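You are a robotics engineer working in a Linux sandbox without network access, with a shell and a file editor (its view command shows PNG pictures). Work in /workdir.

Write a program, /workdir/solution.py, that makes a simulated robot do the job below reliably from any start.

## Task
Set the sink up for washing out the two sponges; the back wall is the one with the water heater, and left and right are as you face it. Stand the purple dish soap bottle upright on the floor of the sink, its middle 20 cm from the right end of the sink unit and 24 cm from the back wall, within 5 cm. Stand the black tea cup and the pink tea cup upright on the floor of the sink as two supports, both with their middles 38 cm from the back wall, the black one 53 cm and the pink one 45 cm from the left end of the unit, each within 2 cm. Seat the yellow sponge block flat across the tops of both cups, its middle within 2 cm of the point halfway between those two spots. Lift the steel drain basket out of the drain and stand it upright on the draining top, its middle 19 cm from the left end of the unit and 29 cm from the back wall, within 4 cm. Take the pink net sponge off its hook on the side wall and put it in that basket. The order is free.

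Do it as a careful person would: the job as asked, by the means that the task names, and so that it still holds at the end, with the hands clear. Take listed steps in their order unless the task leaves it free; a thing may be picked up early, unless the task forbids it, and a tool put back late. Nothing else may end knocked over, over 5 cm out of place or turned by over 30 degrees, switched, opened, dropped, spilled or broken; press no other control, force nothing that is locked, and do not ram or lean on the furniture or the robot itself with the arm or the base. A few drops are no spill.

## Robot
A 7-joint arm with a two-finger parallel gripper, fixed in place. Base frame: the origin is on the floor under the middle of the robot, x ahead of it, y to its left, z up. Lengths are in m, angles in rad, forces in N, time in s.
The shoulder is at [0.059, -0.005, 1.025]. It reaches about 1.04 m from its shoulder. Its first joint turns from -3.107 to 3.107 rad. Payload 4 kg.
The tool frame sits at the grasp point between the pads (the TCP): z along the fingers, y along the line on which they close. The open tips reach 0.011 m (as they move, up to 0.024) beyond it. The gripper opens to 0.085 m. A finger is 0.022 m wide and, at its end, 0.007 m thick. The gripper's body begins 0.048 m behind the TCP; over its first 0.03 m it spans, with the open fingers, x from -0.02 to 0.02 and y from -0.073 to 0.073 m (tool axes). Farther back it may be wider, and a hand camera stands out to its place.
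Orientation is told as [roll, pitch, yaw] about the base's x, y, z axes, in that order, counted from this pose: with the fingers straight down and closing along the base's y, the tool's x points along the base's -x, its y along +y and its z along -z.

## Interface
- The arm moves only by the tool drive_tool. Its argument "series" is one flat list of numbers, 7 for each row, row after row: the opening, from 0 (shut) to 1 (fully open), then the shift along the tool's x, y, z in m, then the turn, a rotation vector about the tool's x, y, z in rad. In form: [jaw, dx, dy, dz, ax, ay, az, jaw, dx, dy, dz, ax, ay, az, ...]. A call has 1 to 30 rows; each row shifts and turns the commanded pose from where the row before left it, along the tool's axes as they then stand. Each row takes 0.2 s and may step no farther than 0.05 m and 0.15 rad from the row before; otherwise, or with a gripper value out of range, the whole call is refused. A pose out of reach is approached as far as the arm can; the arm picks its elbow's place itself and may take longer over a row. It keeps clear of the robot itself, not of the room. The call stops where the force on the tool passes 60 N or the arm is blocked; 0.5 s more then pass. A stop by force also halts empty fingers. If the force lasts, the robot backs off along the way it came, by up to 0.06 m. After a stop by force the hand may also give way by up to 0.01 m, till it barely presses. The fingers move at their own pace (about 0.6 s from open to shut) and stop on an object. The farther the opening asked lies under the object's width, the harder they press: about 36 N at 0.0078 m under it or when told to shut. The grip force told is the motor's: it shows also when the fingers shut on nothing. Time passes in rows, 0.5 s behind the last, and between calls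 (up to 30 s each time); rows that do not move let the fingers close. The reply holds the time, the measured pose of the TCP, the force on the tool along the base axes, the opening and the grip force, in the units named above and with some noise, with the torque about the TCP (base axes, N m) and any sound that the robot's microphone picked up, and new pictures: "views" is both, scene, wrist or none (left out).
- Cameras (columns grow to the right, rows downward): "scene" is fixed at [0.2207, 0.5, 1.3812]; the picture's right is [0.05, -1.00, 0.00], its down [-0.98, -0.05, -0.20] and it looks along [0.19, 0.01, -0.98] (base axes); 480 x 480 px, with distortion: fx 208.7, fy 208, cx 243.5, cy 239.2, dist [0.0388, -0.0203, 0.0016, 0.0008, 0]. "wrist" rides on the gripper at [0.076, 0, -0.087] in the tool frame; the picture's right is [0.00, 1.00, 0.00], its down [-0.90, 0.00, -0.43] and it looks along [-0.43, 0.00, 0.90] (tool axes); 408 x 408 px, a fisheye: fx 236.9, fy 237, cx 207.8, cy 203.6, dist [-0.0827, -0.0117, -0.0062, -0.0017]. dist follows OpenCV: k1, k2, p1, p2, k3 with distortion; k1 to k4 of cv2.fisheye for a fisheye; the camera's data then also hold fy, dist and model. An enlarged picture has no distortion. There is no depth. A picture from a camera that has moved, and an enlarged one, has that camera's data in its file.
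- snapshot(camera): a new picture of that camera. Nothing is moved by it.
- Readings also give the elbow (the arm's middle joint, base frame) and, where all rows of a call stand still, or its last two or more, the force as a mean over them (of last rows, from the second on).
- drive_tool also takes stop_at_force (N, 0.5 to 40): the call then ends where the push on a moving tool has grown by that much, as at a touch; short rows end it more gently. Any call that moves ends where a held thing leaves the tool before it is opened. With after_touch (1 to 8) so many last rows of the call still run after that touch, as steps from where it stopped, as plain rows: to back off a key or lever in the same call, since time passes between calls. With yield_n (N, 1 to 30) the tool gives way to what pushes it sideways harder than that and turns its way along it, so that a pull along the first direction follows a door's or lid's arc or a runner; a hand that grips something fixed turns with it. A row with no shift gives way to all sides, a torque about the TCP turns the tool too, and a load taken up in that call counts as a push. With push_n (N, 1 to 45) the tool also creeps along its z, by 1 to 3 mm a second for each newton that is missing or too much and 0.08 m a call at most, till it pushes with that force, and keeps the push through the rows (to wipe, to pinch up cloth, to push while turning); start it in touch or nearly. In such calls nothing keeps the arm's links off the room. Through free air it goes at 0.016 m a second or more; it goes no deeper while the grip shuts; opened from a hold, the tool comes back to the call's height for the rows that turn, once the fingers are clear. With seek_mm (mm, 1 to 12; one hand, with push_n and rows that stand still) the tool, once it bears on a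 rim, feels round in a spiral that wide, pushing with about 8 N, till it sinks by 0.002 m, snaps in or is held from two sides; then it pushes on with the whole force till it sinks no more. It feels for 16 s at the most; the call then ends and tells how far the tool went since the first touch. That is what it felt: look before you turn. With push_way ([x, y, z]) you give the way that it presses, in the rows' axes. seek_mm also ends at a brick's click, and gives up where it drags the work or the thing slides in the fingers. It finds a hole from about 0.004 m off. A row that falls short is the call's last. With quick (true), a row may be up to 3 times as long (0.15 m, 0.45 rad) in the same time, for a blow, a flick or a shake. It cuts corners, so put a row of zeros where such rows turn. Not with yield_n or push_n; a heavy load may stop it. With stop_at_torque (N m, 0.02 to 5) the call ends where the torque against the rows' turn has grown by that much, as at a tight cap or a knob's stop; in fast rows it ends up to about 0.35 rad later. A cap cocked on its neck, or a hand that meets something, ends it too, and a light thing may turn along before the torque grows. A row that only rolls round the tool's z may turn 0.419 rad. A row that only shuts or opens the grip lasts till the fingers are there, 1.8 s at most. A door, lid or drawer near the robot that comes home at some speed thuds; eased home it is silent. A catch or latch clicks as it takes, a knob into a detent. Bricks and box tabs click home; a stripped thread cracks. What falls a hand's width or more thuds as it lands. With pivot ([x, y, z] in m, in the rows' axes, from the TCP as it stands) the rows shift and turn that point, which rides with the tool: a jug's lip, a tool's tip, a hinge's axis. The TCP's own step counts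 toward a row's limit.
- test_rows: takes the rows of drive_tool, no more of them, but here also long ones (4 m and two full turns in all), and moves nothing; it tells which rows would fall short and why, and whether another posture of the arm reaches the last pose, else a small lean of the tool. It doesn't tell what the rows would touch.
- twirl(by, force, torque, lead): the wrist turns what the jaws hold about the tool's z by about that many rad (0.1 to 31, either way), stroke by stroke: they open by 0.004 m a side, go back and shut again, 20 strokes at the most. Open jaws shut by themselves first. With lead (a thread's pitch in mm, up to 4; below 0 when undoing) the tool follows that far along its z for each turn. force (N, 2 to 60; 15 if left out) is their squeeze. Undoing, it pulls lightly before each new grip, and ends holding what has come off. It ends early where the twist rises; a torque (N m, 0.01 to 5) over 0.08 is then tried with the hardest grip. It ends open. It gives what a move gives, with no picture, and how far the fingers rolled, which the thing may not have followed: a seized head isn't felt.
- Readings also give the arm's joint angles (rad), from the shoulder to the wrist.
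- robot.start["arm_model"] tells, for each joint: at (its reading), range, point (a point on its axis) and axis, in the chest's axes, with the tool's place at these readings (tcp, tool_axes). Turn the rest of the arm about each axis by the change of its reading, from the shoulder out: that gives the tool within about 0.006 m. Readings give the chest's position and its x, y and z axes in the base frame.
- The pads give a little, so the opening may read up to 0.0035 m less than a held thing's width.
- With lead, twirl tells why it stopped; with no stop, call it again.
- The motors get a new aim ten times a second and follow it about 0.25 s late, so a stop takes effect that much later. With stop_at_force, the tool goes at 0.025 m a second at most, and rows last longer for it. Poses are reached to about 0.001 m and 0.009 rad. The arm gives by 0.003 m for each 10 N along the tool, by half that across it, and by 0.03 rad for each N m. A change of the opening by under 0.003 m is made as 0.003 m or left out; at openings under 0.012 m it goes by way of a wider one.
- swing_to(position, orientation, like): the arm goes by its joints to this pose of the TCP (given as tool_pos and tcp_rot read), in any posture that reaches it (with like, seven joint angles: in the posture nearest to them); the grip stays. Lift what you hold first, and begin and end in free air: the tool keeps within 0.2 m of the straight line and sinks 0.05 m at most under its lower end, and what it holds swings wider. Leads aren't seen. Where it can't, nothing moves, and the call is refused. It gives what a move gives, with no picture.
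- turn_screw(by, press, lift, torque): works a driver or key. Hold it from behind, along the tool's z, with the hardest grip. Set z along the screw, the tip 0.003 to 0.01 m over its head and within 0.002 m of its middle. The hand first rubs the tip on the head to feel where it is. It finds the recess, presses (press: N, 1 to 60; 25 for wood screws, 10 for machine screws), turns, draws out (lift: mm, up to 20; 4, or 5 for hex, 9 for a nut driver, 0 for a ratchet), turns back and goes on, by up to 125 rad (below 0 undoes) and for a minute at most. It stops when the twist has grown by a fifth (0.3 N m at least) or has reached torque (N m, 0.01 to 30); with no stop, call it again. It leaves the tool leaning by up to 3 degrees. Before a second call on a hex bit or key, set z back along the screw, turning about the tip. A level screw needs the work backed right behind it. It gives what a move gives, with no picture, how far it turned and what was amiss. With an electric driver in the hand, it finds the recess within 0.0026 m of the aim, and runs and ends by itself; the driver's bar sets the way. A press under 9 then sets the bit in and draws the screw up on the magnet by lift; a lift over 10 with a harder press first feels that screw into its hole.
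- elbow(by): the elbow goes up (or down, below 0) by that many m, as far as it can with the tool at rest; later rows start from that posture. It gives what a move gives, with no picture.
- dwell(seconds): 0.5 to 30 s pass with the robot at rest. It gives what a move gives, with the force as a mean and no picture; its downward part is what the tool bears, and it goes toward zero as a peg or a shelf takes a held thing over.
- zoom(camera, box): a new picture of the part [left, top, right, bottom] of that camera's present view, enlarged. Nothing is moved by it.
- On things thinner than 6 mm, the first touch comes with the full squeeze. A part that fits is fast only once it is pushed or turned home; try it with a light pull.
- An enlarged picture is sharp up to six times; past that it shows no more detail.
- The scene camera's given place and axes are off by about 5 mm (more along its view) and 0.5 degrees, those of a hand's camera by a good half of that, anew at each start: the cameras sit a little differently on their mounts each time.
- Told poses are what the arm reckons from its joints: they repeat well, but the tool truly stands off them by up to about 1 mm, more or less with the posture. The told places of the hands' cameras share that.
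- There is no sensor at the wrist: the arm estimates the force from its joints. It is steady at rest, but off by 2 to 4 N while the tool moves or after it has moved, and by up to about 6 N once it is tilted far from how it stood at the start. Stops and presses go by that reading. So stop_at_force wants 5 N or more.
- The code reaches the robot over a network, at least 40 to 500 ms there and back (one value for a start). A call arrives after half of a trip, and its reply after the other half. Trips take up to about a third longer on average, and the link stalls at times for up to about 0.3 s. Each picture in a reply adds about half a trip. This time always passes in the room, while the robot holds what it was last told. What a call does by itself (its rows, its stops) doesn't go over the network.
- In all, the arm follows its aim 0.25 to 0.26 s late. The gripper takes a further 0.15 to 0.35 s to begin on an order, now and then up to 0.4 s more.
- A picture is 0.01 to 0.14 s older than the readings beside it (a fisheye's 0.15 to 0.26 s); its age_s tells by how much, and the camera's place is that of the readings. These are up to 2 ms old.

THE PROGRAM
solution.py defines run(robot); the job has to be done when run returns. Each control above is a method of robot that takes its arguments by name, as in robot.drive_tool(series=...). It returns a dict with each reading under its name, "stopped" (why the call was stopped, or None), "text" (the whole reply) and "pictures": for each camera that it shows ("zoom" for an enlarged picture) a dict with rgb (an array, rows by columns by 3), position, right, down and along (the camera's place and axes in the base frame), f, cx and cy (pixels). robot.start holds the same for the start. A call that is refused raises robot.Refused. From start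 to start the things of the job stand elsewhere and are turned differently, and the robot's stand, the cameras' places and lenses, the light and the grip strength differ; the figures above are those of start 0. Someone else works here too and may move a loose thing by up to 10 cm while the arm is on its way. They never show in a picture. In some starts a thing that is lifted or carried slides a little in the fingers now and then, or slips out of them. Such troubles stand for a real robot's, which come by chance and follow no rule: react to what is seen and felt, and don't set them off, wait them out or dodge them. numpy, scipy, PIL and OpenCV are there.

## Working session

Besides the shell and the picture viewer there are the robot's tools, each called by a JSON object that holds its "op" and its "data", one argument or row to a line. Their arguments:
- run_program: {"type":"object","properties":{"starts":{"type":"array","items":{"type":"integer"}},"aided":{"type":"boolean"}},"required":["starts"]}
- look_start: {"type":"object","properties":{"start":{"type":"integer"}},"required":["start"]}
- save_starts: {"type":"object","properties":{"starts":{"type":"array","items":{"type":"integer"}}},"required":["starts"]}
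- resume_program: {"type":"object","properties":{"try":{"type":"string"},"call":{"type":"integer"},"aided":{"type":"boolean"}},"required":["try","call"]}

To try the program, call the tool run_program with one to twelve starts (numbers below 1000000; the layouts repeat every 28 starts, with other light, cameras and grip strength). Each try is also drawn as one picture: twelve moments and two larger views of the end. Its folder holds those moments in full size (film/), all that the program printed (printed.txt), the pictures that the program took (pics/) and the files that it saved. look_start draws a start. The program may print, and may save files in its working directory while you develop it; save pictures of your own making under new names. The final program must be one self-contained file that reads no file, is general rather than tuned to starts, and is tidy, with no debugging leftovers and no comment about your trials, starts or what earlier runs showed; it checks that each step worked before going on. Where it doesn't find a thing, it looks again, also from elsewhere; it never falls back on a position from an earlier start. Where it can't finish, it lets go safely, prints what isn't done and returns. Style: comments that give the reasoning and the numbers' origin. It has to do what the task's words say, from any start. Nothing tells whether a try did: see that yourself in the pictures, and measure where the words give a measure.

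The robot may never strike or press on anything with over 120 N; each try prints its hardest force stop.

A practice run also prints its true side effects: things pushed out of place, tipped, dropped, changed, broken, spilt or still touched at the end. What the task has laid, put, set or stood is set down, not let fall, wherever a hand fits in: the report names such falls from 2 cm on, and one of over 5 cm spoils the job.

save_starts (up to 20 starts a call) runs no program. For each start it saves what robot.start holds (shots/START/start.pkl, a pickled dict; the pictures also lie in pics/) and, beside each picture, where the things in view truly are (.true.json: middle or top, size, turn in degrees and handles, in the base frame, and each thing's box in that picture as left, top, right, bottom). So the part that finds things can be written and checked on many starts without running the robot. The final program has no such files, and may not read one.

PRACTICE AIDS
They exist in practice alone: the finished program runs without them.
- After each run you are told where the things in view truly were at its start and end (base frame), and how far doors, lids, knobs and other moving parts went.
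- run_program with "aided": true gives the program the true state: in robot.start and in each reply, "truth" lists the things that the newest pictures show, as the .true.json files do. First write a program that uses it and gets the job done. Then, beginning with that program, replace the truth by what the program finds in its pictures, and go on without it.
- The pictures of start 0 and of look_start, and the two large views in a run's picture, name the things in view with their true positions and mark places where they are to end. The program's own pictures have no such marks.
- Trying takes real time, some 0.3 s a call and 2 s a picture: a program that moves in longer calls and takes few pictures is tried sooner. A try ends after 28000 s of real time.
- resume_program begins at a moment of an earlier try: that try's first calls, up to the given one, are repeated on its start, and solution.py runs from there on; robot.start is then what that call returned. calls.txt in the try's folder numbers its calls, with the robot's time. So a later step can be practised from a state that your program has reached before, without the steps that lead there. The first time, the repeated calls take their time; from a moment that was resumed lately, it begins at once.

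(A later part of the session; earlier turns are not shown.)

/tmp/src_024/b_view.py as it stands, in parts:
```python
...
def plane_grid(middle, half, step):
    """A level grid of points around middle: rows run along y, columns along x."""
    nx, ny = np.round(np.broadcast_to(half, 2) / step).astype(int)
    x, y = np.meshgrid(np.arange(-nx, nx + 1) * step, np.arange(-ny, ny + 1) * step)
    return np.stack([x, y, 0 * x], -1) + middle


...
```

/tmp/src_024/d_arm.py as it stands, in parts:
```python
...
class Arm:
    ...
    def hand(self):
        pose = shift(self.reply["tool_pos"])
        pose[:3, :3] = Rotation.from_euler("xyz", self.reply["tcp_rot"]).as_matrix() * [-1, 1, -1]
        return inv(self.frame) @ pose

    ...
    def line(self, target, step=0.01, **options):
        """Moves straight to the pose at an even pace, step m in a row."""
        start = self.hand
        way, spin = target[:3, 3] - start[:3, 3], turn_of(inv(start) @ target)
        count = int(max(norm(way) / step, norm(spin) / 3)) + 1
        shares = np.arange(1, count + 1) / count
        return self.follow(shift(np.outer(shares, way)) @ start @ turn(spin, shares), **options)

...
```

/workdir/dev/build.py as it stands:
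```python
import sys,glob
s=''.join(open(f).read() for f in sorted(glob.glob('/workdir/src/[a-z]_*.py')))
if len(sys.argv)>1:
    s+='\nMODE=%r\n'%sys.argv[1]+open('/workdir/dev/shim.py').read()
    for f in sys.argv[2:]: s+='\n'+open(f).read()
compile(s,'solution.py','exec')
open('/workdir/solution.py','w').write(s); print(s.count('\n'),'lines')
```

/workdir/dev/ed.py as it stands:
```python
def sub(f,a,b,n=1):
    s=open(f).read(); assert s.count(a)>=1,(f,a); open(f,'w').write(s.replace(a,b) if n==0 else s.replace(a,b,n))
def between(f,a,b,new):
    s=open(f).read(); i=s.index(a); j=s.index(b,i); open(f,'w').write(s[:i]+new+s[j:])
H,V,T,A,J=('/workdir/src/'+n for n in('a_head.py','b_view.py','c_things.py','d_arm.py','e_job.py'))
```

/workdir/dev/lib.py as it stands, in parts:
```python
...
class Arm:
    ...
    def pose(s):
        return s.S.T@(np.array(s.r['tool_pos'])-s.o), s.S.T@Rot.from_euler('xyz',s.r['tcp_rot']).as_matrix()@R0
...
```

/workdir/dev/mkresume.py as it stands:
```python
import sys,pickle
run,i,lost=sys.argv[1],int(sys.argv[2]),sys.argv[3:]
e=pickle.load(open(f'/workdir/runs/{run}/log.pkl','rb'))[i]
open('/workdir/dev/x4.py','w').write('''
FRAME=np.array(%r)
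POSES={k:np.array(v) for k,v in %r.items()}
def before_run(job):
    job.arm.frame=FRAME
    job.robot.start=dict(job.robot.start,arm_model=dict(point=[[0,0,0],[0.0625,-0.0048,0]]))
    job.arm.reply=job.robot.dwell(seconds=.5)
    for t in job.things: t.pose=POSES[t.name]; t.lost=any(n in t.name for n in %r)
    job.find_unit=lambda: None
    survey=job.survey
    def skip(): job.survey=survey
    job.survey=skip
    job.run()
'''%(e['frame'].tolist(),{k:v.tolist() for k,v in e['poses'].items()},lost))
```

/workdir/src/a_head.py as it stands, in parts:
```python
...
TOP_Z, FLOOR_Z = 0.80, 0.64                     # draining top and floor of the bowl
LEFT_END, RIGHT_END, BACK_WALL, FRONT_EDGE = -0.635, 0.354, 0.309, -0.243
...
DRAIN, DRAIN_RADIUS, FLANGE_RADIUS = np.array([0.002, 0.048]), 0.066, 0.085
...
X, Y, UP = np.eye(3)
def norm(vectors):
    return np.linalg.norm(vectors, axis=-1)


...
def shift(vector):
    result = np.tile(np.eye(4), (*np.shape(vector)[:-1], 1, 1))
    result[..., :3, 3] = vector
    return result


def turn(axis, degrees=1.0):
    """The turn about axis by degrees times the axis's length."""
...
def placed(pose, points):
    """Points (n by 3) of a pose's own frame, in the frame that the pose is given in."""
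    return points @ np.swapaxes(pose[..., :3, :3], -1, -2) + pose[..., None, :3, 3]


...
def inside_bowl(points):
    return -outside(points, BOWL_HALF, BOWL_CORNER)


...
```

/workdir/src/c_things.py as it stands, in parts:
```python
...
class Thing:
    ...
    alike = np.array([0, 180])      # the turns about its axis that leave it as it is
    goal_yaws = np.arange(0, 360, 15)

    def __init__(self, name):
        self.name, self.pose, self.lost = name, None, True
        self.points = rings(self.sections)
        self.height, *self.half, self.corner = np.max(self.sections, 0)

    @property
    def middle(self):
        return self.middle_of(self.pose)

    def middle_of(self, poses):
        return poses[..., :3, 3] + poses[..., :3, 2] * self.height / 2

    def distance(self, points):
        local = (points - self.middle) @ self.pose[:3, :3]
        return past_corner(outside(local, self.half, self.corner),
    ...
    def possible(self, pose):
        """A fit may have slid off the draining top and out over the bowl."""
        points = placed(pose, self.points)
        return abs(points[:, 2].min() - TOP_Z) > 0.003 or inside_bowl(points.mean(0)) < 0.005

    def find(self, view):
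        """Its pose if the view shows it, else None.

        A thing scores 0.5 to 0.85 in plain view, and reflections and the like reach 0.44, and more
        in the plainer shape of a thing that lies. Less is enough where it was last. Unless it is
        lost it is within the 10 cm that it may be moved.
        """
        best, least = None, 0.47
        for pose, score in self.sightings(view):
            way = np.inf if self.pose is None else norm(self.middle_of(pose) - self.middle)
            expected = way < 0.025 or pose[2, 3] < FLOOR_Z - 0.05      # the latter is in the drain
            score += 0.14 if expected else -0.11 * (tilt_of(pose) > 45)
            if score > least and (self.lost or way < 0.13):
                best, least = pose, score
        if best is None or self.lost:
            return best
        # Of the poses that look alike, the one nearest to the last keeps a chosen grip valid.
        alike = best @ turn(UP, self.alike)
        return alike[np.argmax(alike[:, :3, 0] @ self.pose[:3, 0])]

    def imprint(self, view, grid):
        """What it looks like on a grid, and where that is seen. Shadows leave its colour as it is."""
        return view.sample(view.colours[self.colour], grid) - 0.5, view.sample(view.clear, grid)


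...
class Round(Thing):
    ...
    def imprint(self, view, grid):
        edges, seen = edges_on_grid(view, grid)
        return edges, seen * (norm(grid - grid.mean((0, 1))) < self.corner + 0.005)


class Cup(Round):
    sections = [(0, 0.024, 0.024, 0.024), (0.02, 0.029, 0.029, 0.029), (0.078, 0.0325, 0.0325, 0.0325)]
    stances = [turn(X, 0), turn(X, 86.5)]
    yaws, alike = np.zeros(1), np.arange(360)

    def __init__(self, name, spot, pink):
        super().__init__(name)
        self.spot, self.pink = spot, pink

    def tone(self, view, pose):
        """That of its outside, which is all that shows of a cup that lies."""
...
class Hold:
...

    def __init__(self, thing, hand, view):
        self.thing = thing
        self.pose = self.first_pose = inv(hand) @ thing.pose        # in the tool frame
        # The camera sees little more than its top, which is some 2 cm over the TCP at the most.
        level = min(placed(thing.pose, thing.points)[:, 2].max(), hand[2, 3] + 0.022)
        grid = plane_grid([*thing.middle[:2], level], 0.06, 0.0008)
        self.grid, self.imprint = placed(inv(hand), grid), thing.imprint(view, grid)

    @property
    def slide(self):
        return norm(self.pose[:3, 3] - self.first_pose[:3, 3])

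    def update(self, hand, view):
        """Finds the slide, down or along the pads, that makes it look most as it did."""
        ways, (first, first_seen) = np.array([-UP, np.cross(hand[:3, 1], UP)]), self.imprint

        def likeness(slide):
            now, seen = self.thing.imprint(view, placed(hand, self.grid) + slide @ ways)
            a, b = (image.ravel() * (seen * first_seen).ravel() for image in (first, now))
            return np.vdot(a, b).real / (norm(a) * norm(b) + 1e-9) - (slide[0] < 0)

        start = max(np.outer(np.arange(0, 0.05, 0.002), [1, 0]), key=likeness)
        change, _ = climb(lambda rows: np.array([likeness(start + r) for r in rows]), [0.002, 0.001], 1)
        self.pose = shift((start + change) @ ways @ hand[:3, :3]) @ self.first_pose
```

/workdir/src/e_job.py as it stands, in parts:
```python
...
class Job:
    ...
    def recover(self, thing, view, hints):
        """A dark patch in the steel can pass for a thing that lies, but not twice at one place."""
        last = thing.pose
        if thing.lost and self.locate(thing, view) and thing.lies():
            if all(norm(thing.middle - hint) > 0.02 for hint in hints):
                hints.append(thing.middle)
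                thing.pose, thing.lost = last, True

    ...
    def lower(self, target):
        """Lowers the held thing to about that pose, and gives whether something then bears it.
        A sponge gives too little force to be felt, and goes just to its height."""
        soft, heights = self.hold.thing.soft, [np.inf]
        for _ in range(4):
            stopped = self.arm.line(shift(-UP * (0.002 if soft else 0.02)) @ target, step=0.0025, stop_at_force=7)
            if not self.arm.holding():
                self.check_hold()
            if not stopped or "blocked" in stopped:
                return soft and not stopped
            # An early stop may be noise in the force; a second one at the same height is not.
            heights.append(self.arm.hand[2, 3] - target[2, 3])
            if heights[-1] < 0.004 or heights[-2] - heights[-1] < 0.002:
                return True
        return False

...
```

```bash
cd /workdir; timeout 280 python dev/t_find.py cup > /tmp/before.txt; python - <<'E'
exec(open('/workdir/dev/ed.py').read())
sub(T,"""    sections = [(0, 0.024, 0.024, 0.024), (0.02, 0.029, 0.029, 0.029), (0.078, 0.0325, 0.0325, 0.0325)]
    stances = [turn(X, 0), turn(X, 86.5)]""","""    sections = [(z, r, r, r) for z, r in ((0, 0.023), (0.012, 0.029), (0.078, 0.0325))]
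    stances = [turn(X, 0), turn(X, 87)]""")
sub(T,"""            way = np.inf if self.pose is None else norm(self.middle_of(pose) - self.middle)
""","""            way = np.inf if self.pose is None else norm((pose - self.pose)[:3, 3])
""")
sub(J,"""            if all(norm(thing.middle - hint) > 0.02 for hint in hints):
                hints.append(thing.middle)
""","""            if all(norm(thing.pose[:3, 3] - hint) > 0.025 for hint in hints):
                hints.append(thing.pose[:3, 3])
""")
E
timeout 280 python dev/t_find.py cup > /tmp/after.txt; cat /tmp/before.txt; echo; cat /tmp/after.txt
```

```text
LOW 013_start20 45 black cup 0.28 seen 0.38
LOW 013_start25 45 black cup 0.24 seen 0.35
black cup     close_in3 n=14 0.57/0.68 bias [-1  1  0  0] max [3 5 0 0] rival 0.57 margin 0.09 t 0.5
black cup     close_in4 n=22 0.51/0.75 bias [-1  1  0  0] max [6 5 0 0] rival 0.66 margin -0.02 t 0.6
black cup     close_in5 n=22 0.52/0.78 bias [-1  1  0  0] max [4 5 0 0] rival 0.70 margin -0.06 t 0.7
black cup     move      n=18 0.49/0.72 bias [-1  1  0  0] max [5 5 0 0] rival 0.60 margin -0.11 t 0.5
black cup     survey0   n=18 0.55/0.63 bias [-1  0  0  0] max [6 5 0 0] rival 0.44 margin 0.14 t 0.8
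black cup     surveyE   n= 5 0.24/0.37 bias [-3  4  0  0] max [7 7 0 0] rival 0.68 margin -0.42 t 2.8
pink cup      close_in3 n=17 0.53/0.65 bias [-1  1  0  0] max [3 5 0 0] rival 0.61 margin -0.05 t 0.6
pink cup      close_in4 n=19 0.66/0.74 bias [-1  1  0  0] max [4 4 0 0] rival 0.50 margin 0.17 t 0.6
pink cup      close_in5 n=19 0.71/0.79 bias [-1  1  0  0] max [4 4 0 0] rival 0.41 margin 0.36 t 0.6
pink cup      move      n=18 0.73/0.78 bias [-1  1  0  0] max [4 4 0 0] rival 0.38 margin 0.39 t 0.4
pink cup      survey0   n=18 0.67/0.73 bias [-2  2  0  0] max [5 5 0 0] rival 0.39 margin 0.35 t 0.8
pink cup      surveyE   n= 5 0.45/0.48 bias [-1  2  0  0] max [6 5 0 0] rival 0.47 margin 0.01 t 1.9
black cup false: [(0.68, '20', 45, [-0.01, 0.1, 0.67]), (0.67, '24', 45, [-0.01, 0.1, 0.67]), (0.66, '25', 45, [-0.0, 0.09, 0.67]), (0.66, '22', 18, [-0.44, -0.25, 0.83])]
pink cup false: [(0.61, '10', 12, [-0.35, -0.25, 0.83])]

LOW 013_start20 45 black cup 0.26 seen 0.38
LOW 013_start25 45 black cup 0.25 seen 0.36
black cup     close_in3 n=14 0.57/0.68 bias [-1  1  0  0] max [3 5 0 0] rival 0.59 margin 0.05 t 0.5
black cup     close_in4 n=22 0.51/0.75 bias [-1  1  0  0] max [6 5 0 0] rival 0.65 margin -0.03 t 0.6
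black cup     close_in5 n=22 0.54/0.78 bias [-1  1  0  0] max [4 5 0 0] rival 0.70 margin -0.03 t 0.7
black cup     move      n=18 0.48/0.73 bias [-1  1  0  0] max [5 5 0 0] rival 0.59 margin -0.11 t 0.5
black cup     survey0   n=18 0.55/0.62 bias [-1  0  0  0] max [6 5 0 0] rival 0.44 margin 0.14 t 0.8
black cup     surveyE   n= 5 0.25/0.36 bias [-4  5  0  0] max [10  7  0  0] rival 0.69 margin -0.43 t 2.9
pink cup      close_in3 n=17 0.53/0.65 bias [-1  1  0  0] max [3 5 0 0] rival 0.59 margin -0.03 t 0.7
pink cup      close_in4 n=19 0.66/0.74 bias [-1  1  0  0] max [4 4 0 0] rival 0.53 margin 0.13 t 0.7
pink cup      close_in5 n=19 0.71/0.79 bias [-1  1  0  0] max [4 4 0 0] rival 0.41 margin 0.33 t 0.7
pink cup      move      n=18 0.73/0.78 bias [-1  1  0  0] max [4 4 0 0] rival 0.36 margin 0.41 t 0.4
pink cup      survey0   n=18 0.67/0.73 bias [-2  2  0  0] max [5 5 0 0] rival 0.39 margin 0.35 t 0.8
pink cup      surveyE   n= 5 0.46/0.49 bias [-1  2  0  0] max [6 5 0 0] rival 0.48 margin 0.01 t 1.9
black cup false: [(0.69, '20', 45, [-0.01, 0.1, 0.67]), (0.68, '21', 45, [0.0, 0.09, 0.67]), (0.68, '25', 45, [-0.0, 0.09, 0.67]), (0.67, '24', 45, [-0.0, 0.09, 0.67])]
pink cup false: [(0.59, '10', 12, [-0.43, -0.26, 0.83])]
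```

```bash
cd /workdir; python - <<'E'
exec(open('/workdir/dev/ed.py').read())
sub(T,'''        """A fit may have slid off the draining top and out over the bowl."""
        points = placed(pose, self.points)
        return abs(points[:, 2].min() - TOP_Z) > 0.003 or inside_bowl(points.mean(0)) < 0.005
''','''        """A fit may have slid off the draining top, or out over the dark hole of the drain."""
        middle, level = self.middle_of(pose), placed(pose, self.points)[:, 2].min()
        if abs(level - TOP_Z) < 0.003:
            return inside_bowl(middle) < 0.005 and middle[1] > FRONT_EDGE
        return abs(level - FLOOR_Z) > 0.003 or norm(middle[:2] - DRAIN) > DRAIN_RADIUS
''')
E
timeout 280 python dev/t_find.py cup | tail -16; python dev/mkresume.py 024_start30 36 cup; python dev/build.py log dev/x4.py
```

```text
LOW 013_start20 45 black cup 0.26 seen 0.38
LOW 013_start25 45 black cup 0.25 seen 0.36
black cup     close_in3 n=14 0.57/0.68 bias [-1  1  0  0] max [3 5 0 0] rival 0.59 margin 0.05 t 0.5
black cup     close_in4 n=22 0.51/0.75 bias [-1  1  0  0] max [6 5 0 0] rival 0.63 margin -0.03 t 0.6
black cup     close_in5 n=22 0.54/0.78 bias [-1  1  0  0] max [4 5 0 0] rival 0.64 margin -0.02 t 0.7
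black cup     move      n=18 0.48/0.73 bias [-1  1  0  0] max [5 5 0 0] rival 0.59 margin -0.11 t 0.5
black cup     survey0   n=18 0.55/0.62 bias [-1  0  0  0] max [6 5 0 0] rival 0.44 margin 0.14 t 0.8
black cup     surveyE   n= 5 0.25/0.36 bias [-4  5  0  0] max [10  7  0  0] rival 0.67 margin -0.40 t 2.7
pink cup      close_in3 n=17 0.53/0.65 bias [-1  1  0  0] max [3 5 0 0] rival 0.52 margin 0.01 t 0.6
pink cup      close_in4 n=19 0.66/0.74 bias [-1  1  0  0] max [4 4 0 0] rival 0.53 margin 0.13 t 0.6
pink cup      close_in5 n=19 0.71/0.79 bias [-1  1  0  0] max [4 4 0 0] rival 0.41 margin 0.33 t 0.6
pink cup      move      n=18 0.73/0.78 bias [-1  1  0  0] max [4 4 0 0] rival 0.36 margin 0.41 t 0.4
pink cup      survey0   n=18 0.67/0.73 bias [-2  2  0  0] max [5 5 0 0] rival 0.39 margin 0.35 t 0.8
pink cup      surveyE   n= 5 0.46/0.49 bias [-1  2  0  0] max [6 5 0 0] rival 0.48 margin 0.01 t 1.9
black cup false: [(0.67, '20', 45, [0.13, 0.02, 0.67]), (0.62, '18', 18, [-0.55, -0.12, 0.83]), (0.6, '18', 17, [-0.44, -0.11, 0.83]), (0.59, '20', 23, [-0.1, -0.17, 0.67])]
1615 lines
```

{"op": "resume_program", "data": {
  "try": "024_start30",
  "call": 112,
  "aided": true
}}

```text
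start 30: the program ran to its end; ended at 392 s after 93 calls; force stops 0; side effects: yunomi is still touched; picture: runs/027_start30/film.png
truly, at the start (base frame, m): dish soap bottle middle [0.136, 0.646, 0.894], turned -36.0 degrees; sink bowl top [0.485, 0.279, 0.64], turned -45.0 degrees; tea cup middle [0.035, 0.573, 0.839], turned -45.0 degrees; tea cup middle [0.116, 0.505, 0.839], turned 2.0 degrees; kitchen sponge middle [0.516, 0.134, 0.655]; drain basket middle [0.52, 0.311, 0.588], turned -25.0 degrees; draining top top [0.127, 0.58, 0.8], turned -45.0 degrees; net sponge middle [0.662, -0.005, 1.163], turned -40.0 degrees; heater outlet hose middle [0.483, 0.453, 0.988], turned to 0.0 degrees (shut 0.0, open 40.0); heater ignition button middle [0.451, 0.522, 1.093], slid to -0.0 (shut 0.0, open 0.005); heater temperature dial middle [0.462, 0.533, 1.093], turned to 100.0 degrees (shut 0.0, open 200.0); cold tap spout middle [0.676, 0.344, 0.922], turned to 0.0 degrees (shut 0.0, open 100.0); heater water valve middle [0.655, 0.47, 1.049], turned to 180.0 degrees (shut 0.0, open 180.0); cold tap handle middle [0.693, 0.431, 1.042], turned to 0.0 degrees (shut 0.0, open 150.0); heater capacity slider middle [0.459, 0.576, 1.018], slid to 0.032 (shut 0.0, open 0.032)
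truly, at the end (base frame, m): dish soap bottle middle [0.65, 0.215, 0.734], turned -33.0 degrees; tea cup middle [0.169, 0.489, 0.872], turned 156.0 degrees; kitchen sponge middle [0.516, 0.134, 0.655]; drain basket middle [0.52, 0.311, 0.588], turned -25.0 degrees; draining top top [0.127, 0.58, 0.8], turned -45.0 degrees; net sponge middle [0.662, -0.005, 1.163], turned -40.0 degrees; spare gas cock middle [0.295, 0.766, 0.897], turned to 0.0 degrees (shut 0.0, open 90.0); heater outlet hose middle [0.483, 0.453, 0.988], turned to 0.0 degrees (shut 0.0, open 40.0); drain lid middle [0.215, 0.806, 0.813], turned -20.0 degrees; heater ignition button middle [0.451, 0.522, 1.093], slid to -0.0 (shut 0.0, open 0.005); heater temperature dial middle [0.462, 0.533, 1.093], turned to 100.0 degrees (shut 0.0, open 200.0); heater battery drawer middle [0.392, 0.71, 1.076], slid to 0.0 (shut 0.0, open 0.085); heater gas cock middle [0.233, 0.827, 1.007], turned to 90.0 degrees (shut 0.0, open 90.0)
truly, parts that move: heater outlet hose turns from 0 (shut) to 40 (open) degrees: 0 at the start, 0 to 0 on the way, 0 at the end; heater ignition button slides from 0 (shut) to 5 (open) mm: -0 at the start, -0 to -0 on the way, -0 at the end; heater temperature dial turns from 0 (shut) to 200 (open) degrees: 100 at the start, 100 to 100 on the way, 100 at the end; cold tap spout turns from 0 (shut) to 100 (open) degrees: 0 at the start, 0 to 0 on the way, 0 at the end; heater water valve turns from 0 (shut) to 180 (open) degrees: 180 at the start, 180 to 180 on the way, 180 at the end; cold tap handle turns from 0 (shut) to 150 (open) degrees: 0 at the start, 0 to 0 on the way, 0 at the end; heater capacity slider slides from 0 (shut) to 32 (open) mm: 32 at the start, 32 to 32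 on the way, 32 at the end; heater battery drawer slides from 0 (shut) to 85 (open) mm: 0 at the start, 0 to 0 on the way, 0 at the end
black cup: did not feel the ground where it should be
Stopped: the black cup cannot be let go without a fall
Not done: black cup, drain basket, net sponge, yellow sponge
```

```bash
cd /workdir; grep -v "unseen" runs/027_start30/out.txt | cut -c1-175 | sed -n 1,400p | awk 'NR<=22 || NR>=60' | head -130
```

```text
  #1 dwell t=207 [ -0.232  -0.092   0.979 167.48   25.382   0.107] gap 0.0848 0.0 F [-0.6  0.2  0.5] q [ 0.5  0.3 -0.4  1.8 -0.4  0.9  1.6] el -0.04 
search pink cup
  #2 drive_tool t=210 [ -0.245  -0.115   0.921 106.118  25.497   0.588] gap 0.0848 0.2 F [-1.4  1.  -0.2] q [ 1.2  0.2  0.1  2.3 -0.   0.3 -0.1] el 0.00 
  #3 drive_tool t=214 [-0.25  -0.128  0.887 75.768 27.387 -0.264] gap 0.0848 0.0 F [-0.7  0.2 -0.1] q [ 1.7  0.3  0.4  2.3  0.8  0.3 -1.5] el 0.04 
  #4 drive_tool t=217 [-0.257 -0.139  0.852 44.986 29.908  0.104] gap 0.0848 0.1 F [ 0.  -0.5 -1.1] q [ 1.7  0.5  0.1  2.1  0.8  0.7 -2.2] el 0.02 
  #5 look 0 search:pink cup
   at black cup [-0.206 -0.058  0.668] -9.0 tilt 87 scores [0.05] [0.72 0.59 0.53] err [10. 42. 43.] 0 BIGERR
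   at pink cup [-0.148 -0.07   0.64 ] -4.0 tilt 0 scores [0.07] [0.66 0.44 0.39] err [ 3. -1. -0.] 0
  #6 drive_tool t=221 [-0.215 -0.118  0.869 78.216 23.606 -0.648] gap 0.0848 0.1 F [-0.7 -0.9 -1.3] q [ 1.3  0.3  0.   2.3  0.9  0.3 -1.5] el -0.00 
  #7 drive_tool t=224 [ -0.173  -0.099   0.875 112.616  20.283   0.274] gap 0.0848 0.1 F [-0.1  0.4 -0.4] q [ 0.2  0.4 -0.8  2.2  0.7  0.3 -0.3] el -0.10 
  #8 elbow t=225 [ -0.173  -0.099   0.875 112.522  20.283   0.384] gap 0.0848 0.2 F [-0.7 -0.3  0.3] q [ 0.4  0.4 -0.6  2.2  0.4  0.3 -0.1] el -0.07 
  #9 drive_tool t=228 [ -0.129  -0.085   0.863 146.091  25.898   0.267] gap 0.0848 0.0 F [ 0.6  0.4 -1.1] q [-0.2  0.8 -1.1  2.1  0.6  0.5  0.6] el -0.19 
  #10 elbow t=231 [ -0.129  -0.086   0.863 146.118  26.012   0.373] gap 0.0848 0.0 F [-2.2 -0.8 -1. ] q [ 0.3  0.5 -0.2  2.1 -0.7  0.5  1.8] el -0.03 
  #11 drive_tool t=234 [ -0.086  -0.068   0.852 179.651  30.023   0.364] gap 0.0848 0.0 F [-1.8  1.8 -0.3] q [ 0.2  0.7 -0.2  1.7 -0.4  1.   2.2] el -0.05 
  #12 look 1 search:pink cup
  #13 drive_tool t=238 [ -0.068  -0.14    0.947 135.096  28.476  -0.157] gap 0.0848 0.1 F [-1.3 -0.7 -1.5] q [ 0.1  0.2 -0.2  2.2 -0.7  0.8  1.8] el -0.01 
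  #14 drive_tool t=240 [-0.05  -0.21   1.04  90.162 26.986 -0.   ] gap 0.0848 0.0 F [-1.5 -0.2 -2.1] q [ 0.  -0.3 -0.3  2.2 -0.4  0.8  0.8] el 0.06 
  #15 look 2 search:pink cup
   at black cup [-0.204 -0.055  0.668] -16.0 tilt 87 scores [0.03] [0.71 0.61 0.47] err [-52.  14.  28.] 0 BIGERR
move black cup
pick black cup
  #16 drive_tool t=245 [-0.186 -0.115  0.763 73.247 -3.041 20.092] gap 0.0848 0.0 F [-2.5  1.2 -0.1] q [ 0.4  0.8 -0.5  2.1 -0.1  0.3 -0.1] el -0.10 
  #35 drive_tool t=280 [-0.291 -0.13   0.893 85.565  3.826 15.104] gap 0.0848 0.1 F [-0.6 -0.5 -0.5] q [ 1.1  0.4  0.   2.  -0.4  0.6 -0.1] el -0.00 
  #36 drive_tool t=282 [ -0.232  -0.114   0.857 110.742  11.059  10.072] gap 0.0848 0.0 F [-1.  -1.2  0.8] q [ 0.8  0.4 -0.1  2.1 -0.3  0.5  0.5] el -0.02 
  #37 drive_tool t=284 [ -0.171  -0.098   0.82  136.007  18.132   5.26 ] gap 0.0848 0.0 F [-1.7  0.4 -0.1] q [ 0.4  0.6 -0.4  2.1 -0.3  0.4  1.1] el -0.06 
  #38 drive_tool t=286 [ -0.11   -0.082   0.781 161.064  24.695  -0.376] gap 0.0848 0.0 F [-1.6  0.3 -0.3] q [ 0.1  0.8 -0.6  2.  -0.1  0.4  1.6] el -0.12 
  #39 elbow t=288 [ -0.111  -0.083   0.781 160.949  24.695  -0.376] gap 0.0848 0.0 F [-1.7  1.4  0.2] q [ 0.2  0.7 -0.3  2.  -0.5  0.5  2. ] el -0.07 
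close_in pink cup
  #40 look 10 close_in:pink cup
   at pink cup [-0.152 -0.066  0.64 ] -4.0 tilt 0 scores [0.79] [0.79 0.19 0.04] err [-1.  2. -0.] 0
   at drain basket [-0.004  0.045  0.549] 18.0 tilt 0 scores [0.42] [0.4  0.19 0.11] err [ 0.  3. -0.] -2
  #41 drive_tool t=291 [ -0.132  -0.073   0.741 160.98   24.981  -0.   ] gap 0.0848 0.1 F [-0.5 -0.3 -1. ] q [ 0.3  0.8 -0.4  2.  -0.5  0.3  2. ] el -0.08 
  #42 look 11 close_in:pink cup
   at pink cup [-0.152 -0.067  0.64 ] -4.0 tilt 0 scores [0.69] [0.69 0.23 0.12] err [-1.  2. -0.] 0
   at drain basket [-0.004  0.045  0.549] 18.0 tilt 0 scores [0.36] [0.29 0.17 0.12] err [ 0.  3. -0.] -2
  #43 drive_tool t=295 [ -0.149  -0.068   0.699 160.98   24.981  -0.   ] gap 0.0848 0.0 F [-0.4 -0.4 -0.4] q [ 0.3  1.  -0.4  2.  -0.5  0.2  2. ] el -0.10 
  #44 look 12 close_in:pink cup
   at pink cup [-0.152 -0.067  0.64 ] -4.0 tilt 0 scores [0.54] [0.54 0.54 0.17] err [-1.  2. -0.] 0
  #45 drive_tool t=297 [ -0.149  -0.068   0.699 161.317  24.981   0.214] gap 0.0643 42.5 F [ 0.4 -0.2 -0.2] q [ 0.3  1.  -0.4  2.  -0.5  0.2  2. ] el -0.10 
  #46 look 13 pick:pink cup
lift pink cup
  #47 drive_tool t=299 [ -0.149  -0.068   0.739 161.317  24.981   0.214] gap 0.0643 42.3 F [-1.1  0.7 -2.1] q [ 0.3  0.8 -0.4  2.  -0.5  0.3  2. ] el -0.09 
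  #48 look 14 lift:pink cup
      held truth: centre-tcp [-0.0001  0.0007 -0.0203] tilt 0 yaw -18.0 [0.68, 0.758]
   slide [ 0. -0.  0.]
carry pink cup
  #49 drive_tool t=302 [ -0.183  -0.071   0.739 165.213  24.981   0.214] gap 0.0643 42.2 F [-1.8  0.3 -2.9] q [ 0.4  0.8 -0.4  2.  -0.5  0.3  2. ] el -0.08 
  #50 look 15 carry:pink cup
      held truth: centre-tcp [-0.1859 -0.0461  0.0911] tilt 88 yaw -80.0 [0.788, 0.872]
      held truth: centre-tcp [ 0.0003  0.0004 -0.0199] tilt 0 yaw -14.0 [0.68, 0.758]
   slide [ 1. -0. -0.]
set_down pink cup
  #51 drive_tool t=303 [ -0.183  -0.071   0.739 165.213  24.981   0.214] gap 0.0643 42.8 F [-0.6 -0.6 -1.8] q [ 0.4  0.8 -0.4  2.  -0.5  0.3  2. ] el -0.08 
  #52 drive_tool t=308 [ -0.184  -0.071   0.699 165.213  24.981   0.214] gap 0.0643 42.7 F [-0.8 -0.4 -0.4] q [ 0.4  1.  -0.4  2.  -0.5  0.2  2. ] el -0.10 stopped in row 19: 
let_go pink cup
  #53 drive_tool t=310 [ -0.184  -0.071   0.699 165.213  24.981   0.214] gap 0.0853 0.0 F [-1.4 -0.1 -0.7] q [ 0.4  1.  -0.4  2.  -0.5  0.2  2. ] el -0.10 
  #54 drive_tool t=312 [ -0.146  -0.081   0.781 165.073  25.038   0.107] gap 0.0853 0.0 F [-0.7  0.8 -0.6] q [ 0.3  0.7 -0.4  2.  -0.5  0.5  2. ] el -0.07 
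  #55 look 16 move:pink cup
   at pink cup [-0.186 -0.069  0.64 ] -0.0 tilt 0 scores [0.78] [0.78 0.21 0.04] err [-2.  1. -0.] 0
move black cup
pick black cup
  #56 drive_tool t=316 [ -0.228  -0.116   0.847 189.652   5.501  -0.685] gap 0.0853 0.1 F [0.5 1.4 0.2] q [ 1.   0.5 -0.1  2.  -0.1  0.7  1.6] el -0.01 
  #57 drive_tool t=319 [ -0.311  -0.151   0.905 214.535 -13.696  -1.742] gap 0.0853 0.0 F [-0.2  1.  -0.3] q [ 1.5  0.4 -0.   1.9  0.3  0.9  1.3] el -0.01 
  #58 drive_tool t=322 [ -0.405  -0.181   0.914 240.18  -31.685   0.308] gap 0.0853 0.1 F [ 0.6  0.  -1.1] q [ 1.6  0.5 -0.4  1.9  0.9  1.1  0.9] el -0.06 
close_in black cup
  #59 look 17 close_in:black cup
   at black cup [-0.352 -0.089  0.828] -31.0 tilt 87 scores [0.46] [0.49 0.45 0.37] err [16. 28. 40.] 0 BIGERR
   at pink cup [-0.186 -0.069  0.64 ] -0.0 tilt 0 scores [0.57] [0.57 0.32 0.29] err [-2.  1. -0.] 0
  #60 drive_tool t=326 [ -0.396  -0.162   0.875 238.983 -32.315   0.102] gap 0.0853 0.0 F [-0.3 -0.1  0. ] q [ 1.6  0.6 -0.3  1.9  0.9  1.   0.8] el -0.06 
  #61 look 18 close_in:black cup
   at black cup [-0.349 -0.09   0.828] -35.0 tilt 87 scores [0.42] [0.57 0.53 0.4 ] err [20. 27. 40.] 0 BIGERR
  #62 drive_tool t=330 [ -0.384  -0.14    0.838 235.031 -32.086  -0.256] gap 0.0853 0.1 F [1.  0.4 0.3] q [ 1.6  0.7 -0.3  1.9  1.   0.9  0.7] el -0.06 
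  #63 look 19 close_in:black cup
   at black cup [-0.349 -0.094  0.828] -35.0 tilt 87 scores [0.61] [0.5  0.5  0.49] err [20. 23. 40.] 0 BIGERR
  #64 drive_tool t=333 [ -0.384  -0.14    0.838 235.064 -32.029  -0.358] gap 0.0664 42.8 F [ 0.  -0.2  0.3] q [ 1.6  0.7 -0.3  1.9  1.   0.9  0.7] el -0.06 
  #65 look 20 pick:black cup
lift black cup
  #66 drive_tool t=335 [ -0.384  -0.14    0.878 234.916 -31.914  -0.256] gap 0.0664 43.0 F [-1.5 -0.5 -2.3] q [ 1.6  0.6 -0.3  1.9  0.9  1.   0.8] el -0.06 
  #67 look 21 lift:black cup
      held truth: centre-tcp [ 0.0151  0.0247 -0.0078] tilt 88 yaw -82.0 [0.827, 0.912]
   slide [-0. -0.  0.]
carry black cup
  #68 drive_tool t=339 [ -0.233  -0.106   0.859 206.799  11.287  -0.17 ] gap 0.0664 42.9 F [-0.6  2.2 -1. ] q [ 0.5  0.6 -0.6  1.8  0.2  0.8  1.7] el -0.10 
  #69 elbow t=341 [ -0.234  -0.106   0.859 206.799  11.287  -0.17 ] gap 0.0664 42.8 F [-0.4  2.4 -2.4] q [ 0.9  0.5 -0.1  1.8 -0.2  0.8  2. ] el -0.01 
  #70 drive_tool t=345 [ -0.098  -0.071   0.789 179.873  55.005  -0.462] gap 0.0656 38.9 F [-3.  -0.2 -1.2] q [ 0.1  1.  -0.2  1.6 -0.7  1.1  2.6] el -0.06 
  #71 look 22 carry:black cup
      held truth: centre-tcp [-0.0064  0.0009 -0.0305] tilt 2 yaw 154.0 [0.718, 0.799]
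      held truth: centre-tcp [-0.0863  0.0005 -0.1095] tilt 0 yaw -14.0 [0.64, 0.718]
   slide [  1.  -0. -19.]
  #72 drive_tool t=347 [ -0.099  -0.071   0.808 179.773  54.603  -0.   ] gap 0.0656 38.9 F [-2.9  0.1 -1.6] q [ 0.1  1.  -0.2  1.6 -0.7  1.2  2.6] el -0.05 
  #73 look 23 carry:black cup
      held truth: centre-tcp [-0.0058  0.0003 -0.0307] tilt 2 yaw 154.0 [0.737, 0.818]
      held truth: centre-tcp [-0.085   0.0007 -0.1287] tilt 0 yaw -14.0 [0.64, 0.718]
   slide [  0.  -0. -47.]
  #74 drive_tool t=350 [ -0.097  -0.072   0.837 179.681  55.004  -0.193] gap 0.0656 39.1 F [-2.7  1.1 -2.9] q [ 0.1  0.9 -0.2  1.6 -0.7  1.2  2.5] el -0.05 
  #75 look 24 carry:black cup
      held truth: centre-tcp [-0.0064  0.001  -0.0306] tilt 2 yaw 153.0 [0.765, 0.846]
   slide [ -1.   0. -82.]
  #76 drive_tool t=353 [ -0.096  -0.072   0.871 179.73   55.177  -0.422] gap 0.0656 38.9 F [-3.4 -0.5 -2.4] q [ 0.1  0.9 -0.2  1.6 -0.7  1.3  2.5] el -0.05 
  #77 look 25 carry:black cup
      held truth: centre-tcp [-0.0064  0.0012 -0.0308] tilt 2 yaw 153.0 [0.8, 0.881]
   slide [  0.  -0. -61.]
set_down black cup
  #78 drive_tool t=354 [ -0.097  -0.07    0.87  179.79   55.176  -0.345] gap 0.0656 39.5 F [-1.4  1.5 -2. ] q [ 0.1  0.9 -0.2  1.6 -0.7  1.3  2.5] el -0.05 
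  #79 drive_tool t=361 [ -0.098  -0.07    0.797 179.79   55.176  -0.345] gap 0.0656 39.1 F [-3.4  1.1 -2.1] q [ 0.1  1.  -0.2  1.6 -0.7  1.2  2.6] el -0.05 
  #80 drive_tool t=366 [ -0.097  -0.07    0.74  179.83   55.004  -0.   ] gap 0.0656 38.6 F [-2.7  0.1 -2.1] q [ 0.1  1.2 -0.2  1.6 -0.7  1.1  2.6] el -0.06 
  #81 drive_tool t=369 [ -0.097  -0.071   0.85  179.887  54.889  -0.   ] gap 0.0656 39.2 F [-2.1  0.6 -1.4] q [ 0.1  0.9 -0.2  1.6 -0.7  1.2  2.5] el -0.05 
>>>> black cup: did not feel the ground where it should be
put_aside black cup
carry black cup
  #82 drive_tool t=373 [ -0.374  -0.079   0.96  179.644  54.776  -0.541] gap 0.0656 38.8 F [-2.6  0.9 -2.7] q [ 0.5  0.6 -0.4  1.9 -1.   0.9  2.2] el -0.08 
  #83 look 26 carry:black cup
      held truth: centre-tcp [-0.0054  0.0014 -0.0298] tilt 1 yaw 155.0 [0.889, 0.97]
   slide [ -1.   0. -19.]
  #84 drive_tool t=376 [ -0.371  -0.08    0.918 180.024  55.233  -0.192] gap 0.0656 38.4 F [-2.8 -0.1 -3.1] q [ 0.5  0.7 -0.5  1.9 -1.   0.8  2.3] el -0.09 
  #85 look 27 carry:black cup
      held truth: centre-tcp [-0.0057  0.0012 -0.0299] tilt 1 yaw 156.0 [0.848, 0.928]
   slide [ -0.  -0. -51.]
  #86 drive_tool t=378 [ -0.374  -0.081   0.95  179.454  55.119  -0.115] gap 0.0656 37.9 F [-3.7  0.1 -3.4] q [ 0.5  0.6 -0.5  1.9 -1.   0.9  2.3] el -0.08 
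  #87 look 28 carry:black cup
      held truth: centre-tcp [-0.0057  0.0012 -0.03  ] tilt 1 yaw 155.0 [0.88, 0.96]
   slide [ -1.   0. -15.]
  #88 drive_tool t=380 [ -0.372  -0.081   0.914 179.702  54.948  -0.463] gap 0.0656 38.9 F [-2.9  0.7 -2.6] q [ 0.5  0.7 -0.4  1.9 -1.   0.8  2.4] el -0.09 
  #89 look 29 carry:black cup
      held truth: centre-tcp [-0.0059  0.0016 -0.0297] tilt 1 yaw 155.0 [0.843, 0.924]
   slide [ -0.   0. -62.]
set_down black cup
  #90 drive_tool t=382 [ -0.373  -0.08    0.914 180.059  54.374  -0.   ] gap 0.0656 38.5 F [-3.7  1.4 -2. ] q [ 0.5  0.7 -0.4  1.9 -1.   0.8  2.3] el -0.08 
  #91 drive_tool t=384 [ -0.372  -0.08    0.901 179.484  55.176  -0.077] gap 0.0656 38.6 F [-3.9  1.5 -1.3] q [ 0.5  0.7 -0.5  1.9 -1.1  0.8  2.4] el -0.09 
  #92 drive_tool t=386 [ -0.373  -0.08    0.961 180.027  55.119  -0.115] gap 0.0656 37.9 F [-3.7  1.6 -2.7] q [ 0.5  0.6 -0.4  1.9 -1.   0.9  2.2] el -0.08 
```

View /workdir/runs/027_start30/film.png

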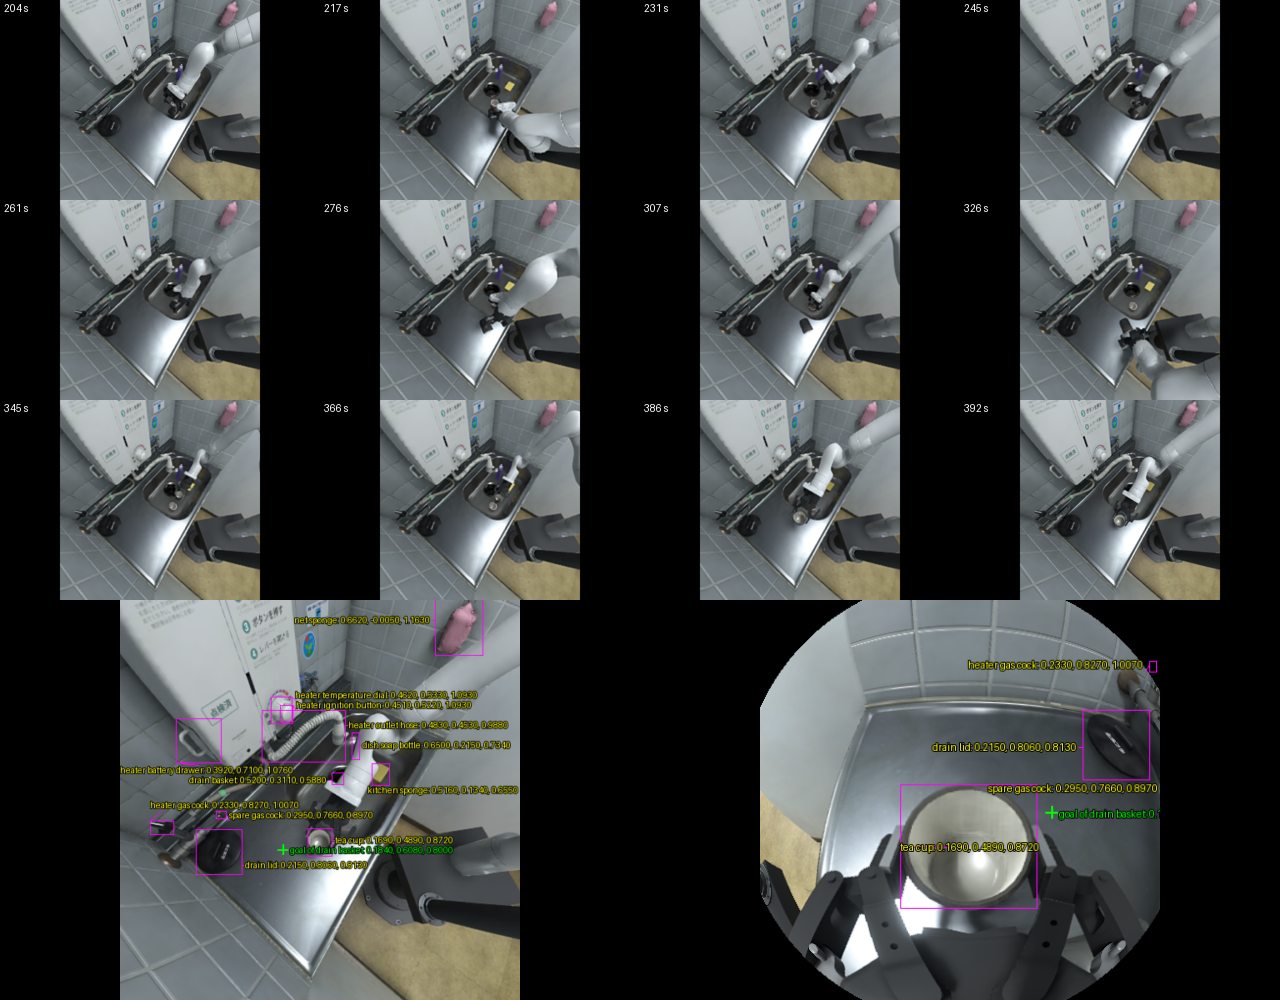

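```bash
cd /workdir; python - <<'E'
exec(open('/workdir/dev/ed.py').read())
between(T,'''    def __init__(self, thing, hand, view):
        self.thing = thing
''','''    @property
    def slide(self):''','''    def __init__(self, thing, hand, view):
        self.thing, self.pose = thing, inv(hand) @ thing.pose       # in the tool frame
        self.remember(hand, view)

    def remember(self, hand, view):
        """The camera sees little more than its top, which is some 2 cm over the TCP at the most."""
        thing, pose = self.thing, hand @ self.pose
        level = min(placed(pose, thing.points)[:, 2].max(), hand[2, 3] + 0.022)
        grid = plane_grid([*thing.middle_of(pose)[:2], level], 0.06, 0.0008)
        self.grid, self.imprint = placed(inv(hand), grid), thing.imprint(view, grid)
        self.first_pose = self.pose

''')
sub(T,'''        ways, (first, first_seen) =''','''        if norm(np.ptp(placed(hand, self.grid)[..., 2], axis=0)).max() > 1e9:
            pass
        ways, (first, first_seen) =''')
E
grep -n "class Hold" -A45 src/c_things.py; cat dev/ed.py
```

```text
433:class Hold:
434-    """A thing in the fingers. Its looks right after the grip tell later how far it has slid."""
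435-
436-    def __init__(self, thing, hand, view):
437-        self.thing, self.pose = thing, inv(hand) @ thing.pose       # in the tool frame
438-        self.remember(hand, view)
439-
440-    def remember(self, hand, view):
441-        """The camera sees little more than its top, which is some 2 cm over the TCP at the most."""
442-        thing, pose = self.thing, hand @ self.pose
443-        level = min(placed(pose, thing.points)[:, 2].max(), hand[2, 3] + 0.022)
444-        grid = plane_grid([*thing.middle_of(pose)[:2], level], 0.06, 0.0008)
445-        self.grid, self.imprint = placed(inv(hand), grid), thing.imprint(view, grid)
446-        self.first_pose = self.pose
447-
448-    @property
449-    def slide(self):
450-        return norm(self.pose[:3, 3] - self.first_pose[:3, 3])
451-
452-    def update(self, hand, view):
453-        """Finds the slide, down or along the pads, that makes it look most as it did."""
454-        if norm(np.ptp(placed(hand, self.grid)[..., 2], axis=0)).max() > 1e9:
455-            pass
456-        ways, (first, first_seen) = np.array([-UP, np.cross(hand[:3, 1], UP)]), self.imprint
457-
458-        def likeness(slide):
459-            now, seen = self.thing.imprint(view, placed(hand, self.grid) + slide @ ways)
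460-            a, b = (image.ravel() * (seen * first_seen).ravel() for image in (first, now))
461-            return np.vdot(a, b).real / (norm(a) * norm(b) + 1e-9) - (slide[0] < 0)
462-
463-        start = max(np.outer(np.arange(0, 0.05, 0.002), [1, 0]), key=likeness)
464-        change, _ = climb(lambda rows: np.array([likeness(start + r) for r in rows]), [0.002, 0.001], 1)
465-        self.pose = shift((start + change) @ ways @ hand[:3, :3]) @ self.first_pose
def sub(f,a,b,n=1):
    s=open(f).read(); assert s.count(a)>=1,(f,a); open(f,'w').write(s.replace(a,b) if n==0 else s.replace(a,b,n))
def between(f,a,b,new):
    s=open(f).read(); i=s.index(a); j=s.index(b,i); open(f,'w').write(s[:i]+new+s[j:])
H,V,T,A,J=('/workdir/src/'+n for n in('a_head.py','b_view.py','c_things.py','d_arm.py','e_job.py'))
```

```bash
cd /workdir; python - <<'E'
exec(open('/workdir/dev/ed.py').read())
sub(T,'''        if norm(np.ptp(placed(hand, self.grid)[..., 2], axis=0)).max() > 1e9:
            pass
''','''        if self.first_up @ hand[2, :3] < 0.6:       # it was turned on end and has a new top
            self.remember(hand, view)
''')
sub(T,'''        self.first_pose = self.pose

''','''        self.first_pose, self.first_up = self.pose, hand[2, :3]

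''')
sub(J,'''        soft, heights = self.hold.thing.soft, [np.inf]
        for _ in range(4):
            stopped = self.arm.line(shift(-UP * (0.002 if soft else 0.02)) @ target, step=0.0025, stop_at_force=7)
''','''        soft, heights = self.hold.thing.soft, [np.inf]
        deepest = shift(-UP * (0.002 if soft else 0.02 + self.hold.slide)) @ target
        for _ in range(4):
            stopped = self.arm.line(deepest, step=0.0025, stop_at_force=7)
''')
E
python dev/build.py log dev/x4.py
```

```text
1622 lines
```

{"op": "resume_program", "data": {
  "try": "024_start30",
  "call": 112,
  "aided": true
}}

```text
start 30: the program ran to its end; ended at 588 s after 193 calls; force stops 0; side effects: none; picture: runs/028_start30/film.png
truly, at the start (base frame, m): dish soap bottle middle [0.136, 0.646, 0.894], turned -36.0 degrees; sink bowl top [0.485, 0.279, 0.64], turned -45.0 degrees; tea cup middle [0.035, 0.573, 0.839], turned -45.0 degrees; tea cup middle [0.116, 0.505, 0.839], turned 2.0 degrees; kitchen sponge middle [0.516, 0.134, 0.655]; drain basket middle [0.52, 0.311, 0.588], turned -25.0 degrees; draining top top [0.127, 0.58, 0.8], turned -45.0 degrees; net sponge middle [0.662, -0.005, 1.163], turned -40.0 degrees; heater outlet hose middle [0.483, 0.453, 0.988], turned to 0.0 degrees (shut 0.0, open 40.0); heater ignition button middle [0.451, 0.522, 1.093], slid to -0.0 (shut 0.0, open 0.005); heater temperature dial middle [0.462, 0.533, 1.093], turned to 100.0 degrees (shut 0.0, open 200.0); cold tap spout middle [0.676, 0.344, 0.922], turned to 0.0 degrees (shut 0.0, open 100.0); heater water valve middle [0.655, 0.47, 1.049], turned to 180.0 degrees (shut 0.0, open 180.0); cold tap handle middle [0.693, 0.431, 1.042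], turned to 0.0 degrees (shut 0.0, open 150.0); heater capacity slider middle [0.459, 0.576, 1.018], slid to 0.032 (shut 0.0, open 0.032)
truly, at the end (base frame, m): dish soap bottle middle [0.65, 0.215, 0.734], turned -33.0 degrees; sink bowl top [0.485, 0.279, 0.64], turned -45.0 degrees; tea cup middle [0.373, 0.299, 0.679], turned 139.0 degrees; tea cup middle [0.313, 0.357, 0.679], turned -16.0 degrees; kitchen sponge middle [0.337, 0.333, 0.733]; drain basket middle [0.193, 0.608, 0.838], turned 16.0 degrees; draining top top [0.127, 0.58, 0.8], turned -45.0 degrees; net sponge middle [0.208, 0.577, 0.876], turned 110.0 degrees; heater outlet lever middle [0.513, 0.338, 0.94], turned to 0.0 degrees (shut 0.0, open 70.0); heater outlet hose middle [0.483, 0.453, 0.988], turned to 0.0 degrees (shut 0.0, open 40.0); heater ignition button middle [0.451, 0.522, 1.093], slid to -0.0 (shut 0.0, open 0.005); heater temperature dial middle [0.462, 0.533, 1.093], turned to 100.0 degrees (shut 0.0, open 200.0); heater water valve middle [0.655, 0.47, 1.049], turned to 180.0 degrees (shut 0.0, open 180.0); cold tap spout middle [0.676, 0.344, 0.922], turned to 0.0 degrees (shut 0.0, open 100.0)
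truly, parts that move: heater outlet hose turns from 0 (shut) to 40 (open) degrees: 0 at the start, 0 to 0 on the way, 0 at the end; heater ignition button slides from 0 (shut) to 5 (open) mm: -0 at the start, -0 to -0 on the way, -0 at the end; heater temperature dial turns from 0 (shut) to 200 (open) degrees: 100 at the start, 100 to 100 on the way, 100 at the end; cold tap spout turns from 0 (shut) to 100 (open) degrees: 0 at the start, 0 to 0 on the way, 0 at the end; heater water valve turns from 0 (shut) to 180 (open) degrees: 180 at the start, 180 to 180 on the way, 180 at the end; cold tap handle turns from 0 (shut) to 150 (open) degrees: 0 at the start, 0 to 0 on the way, 0 at the end; heater capacity slider slides from 0 (shut) to 32 (open) mm: 32 at the start, 32 to 32 on the way, 32 at the end; heater battery drawer slides from 0 (shut) to 85 (open) mm: 0 at the start, 0 to 0 on the way, 0 at the end
pink cup: it slipped out of the fingers
All is in place.
```

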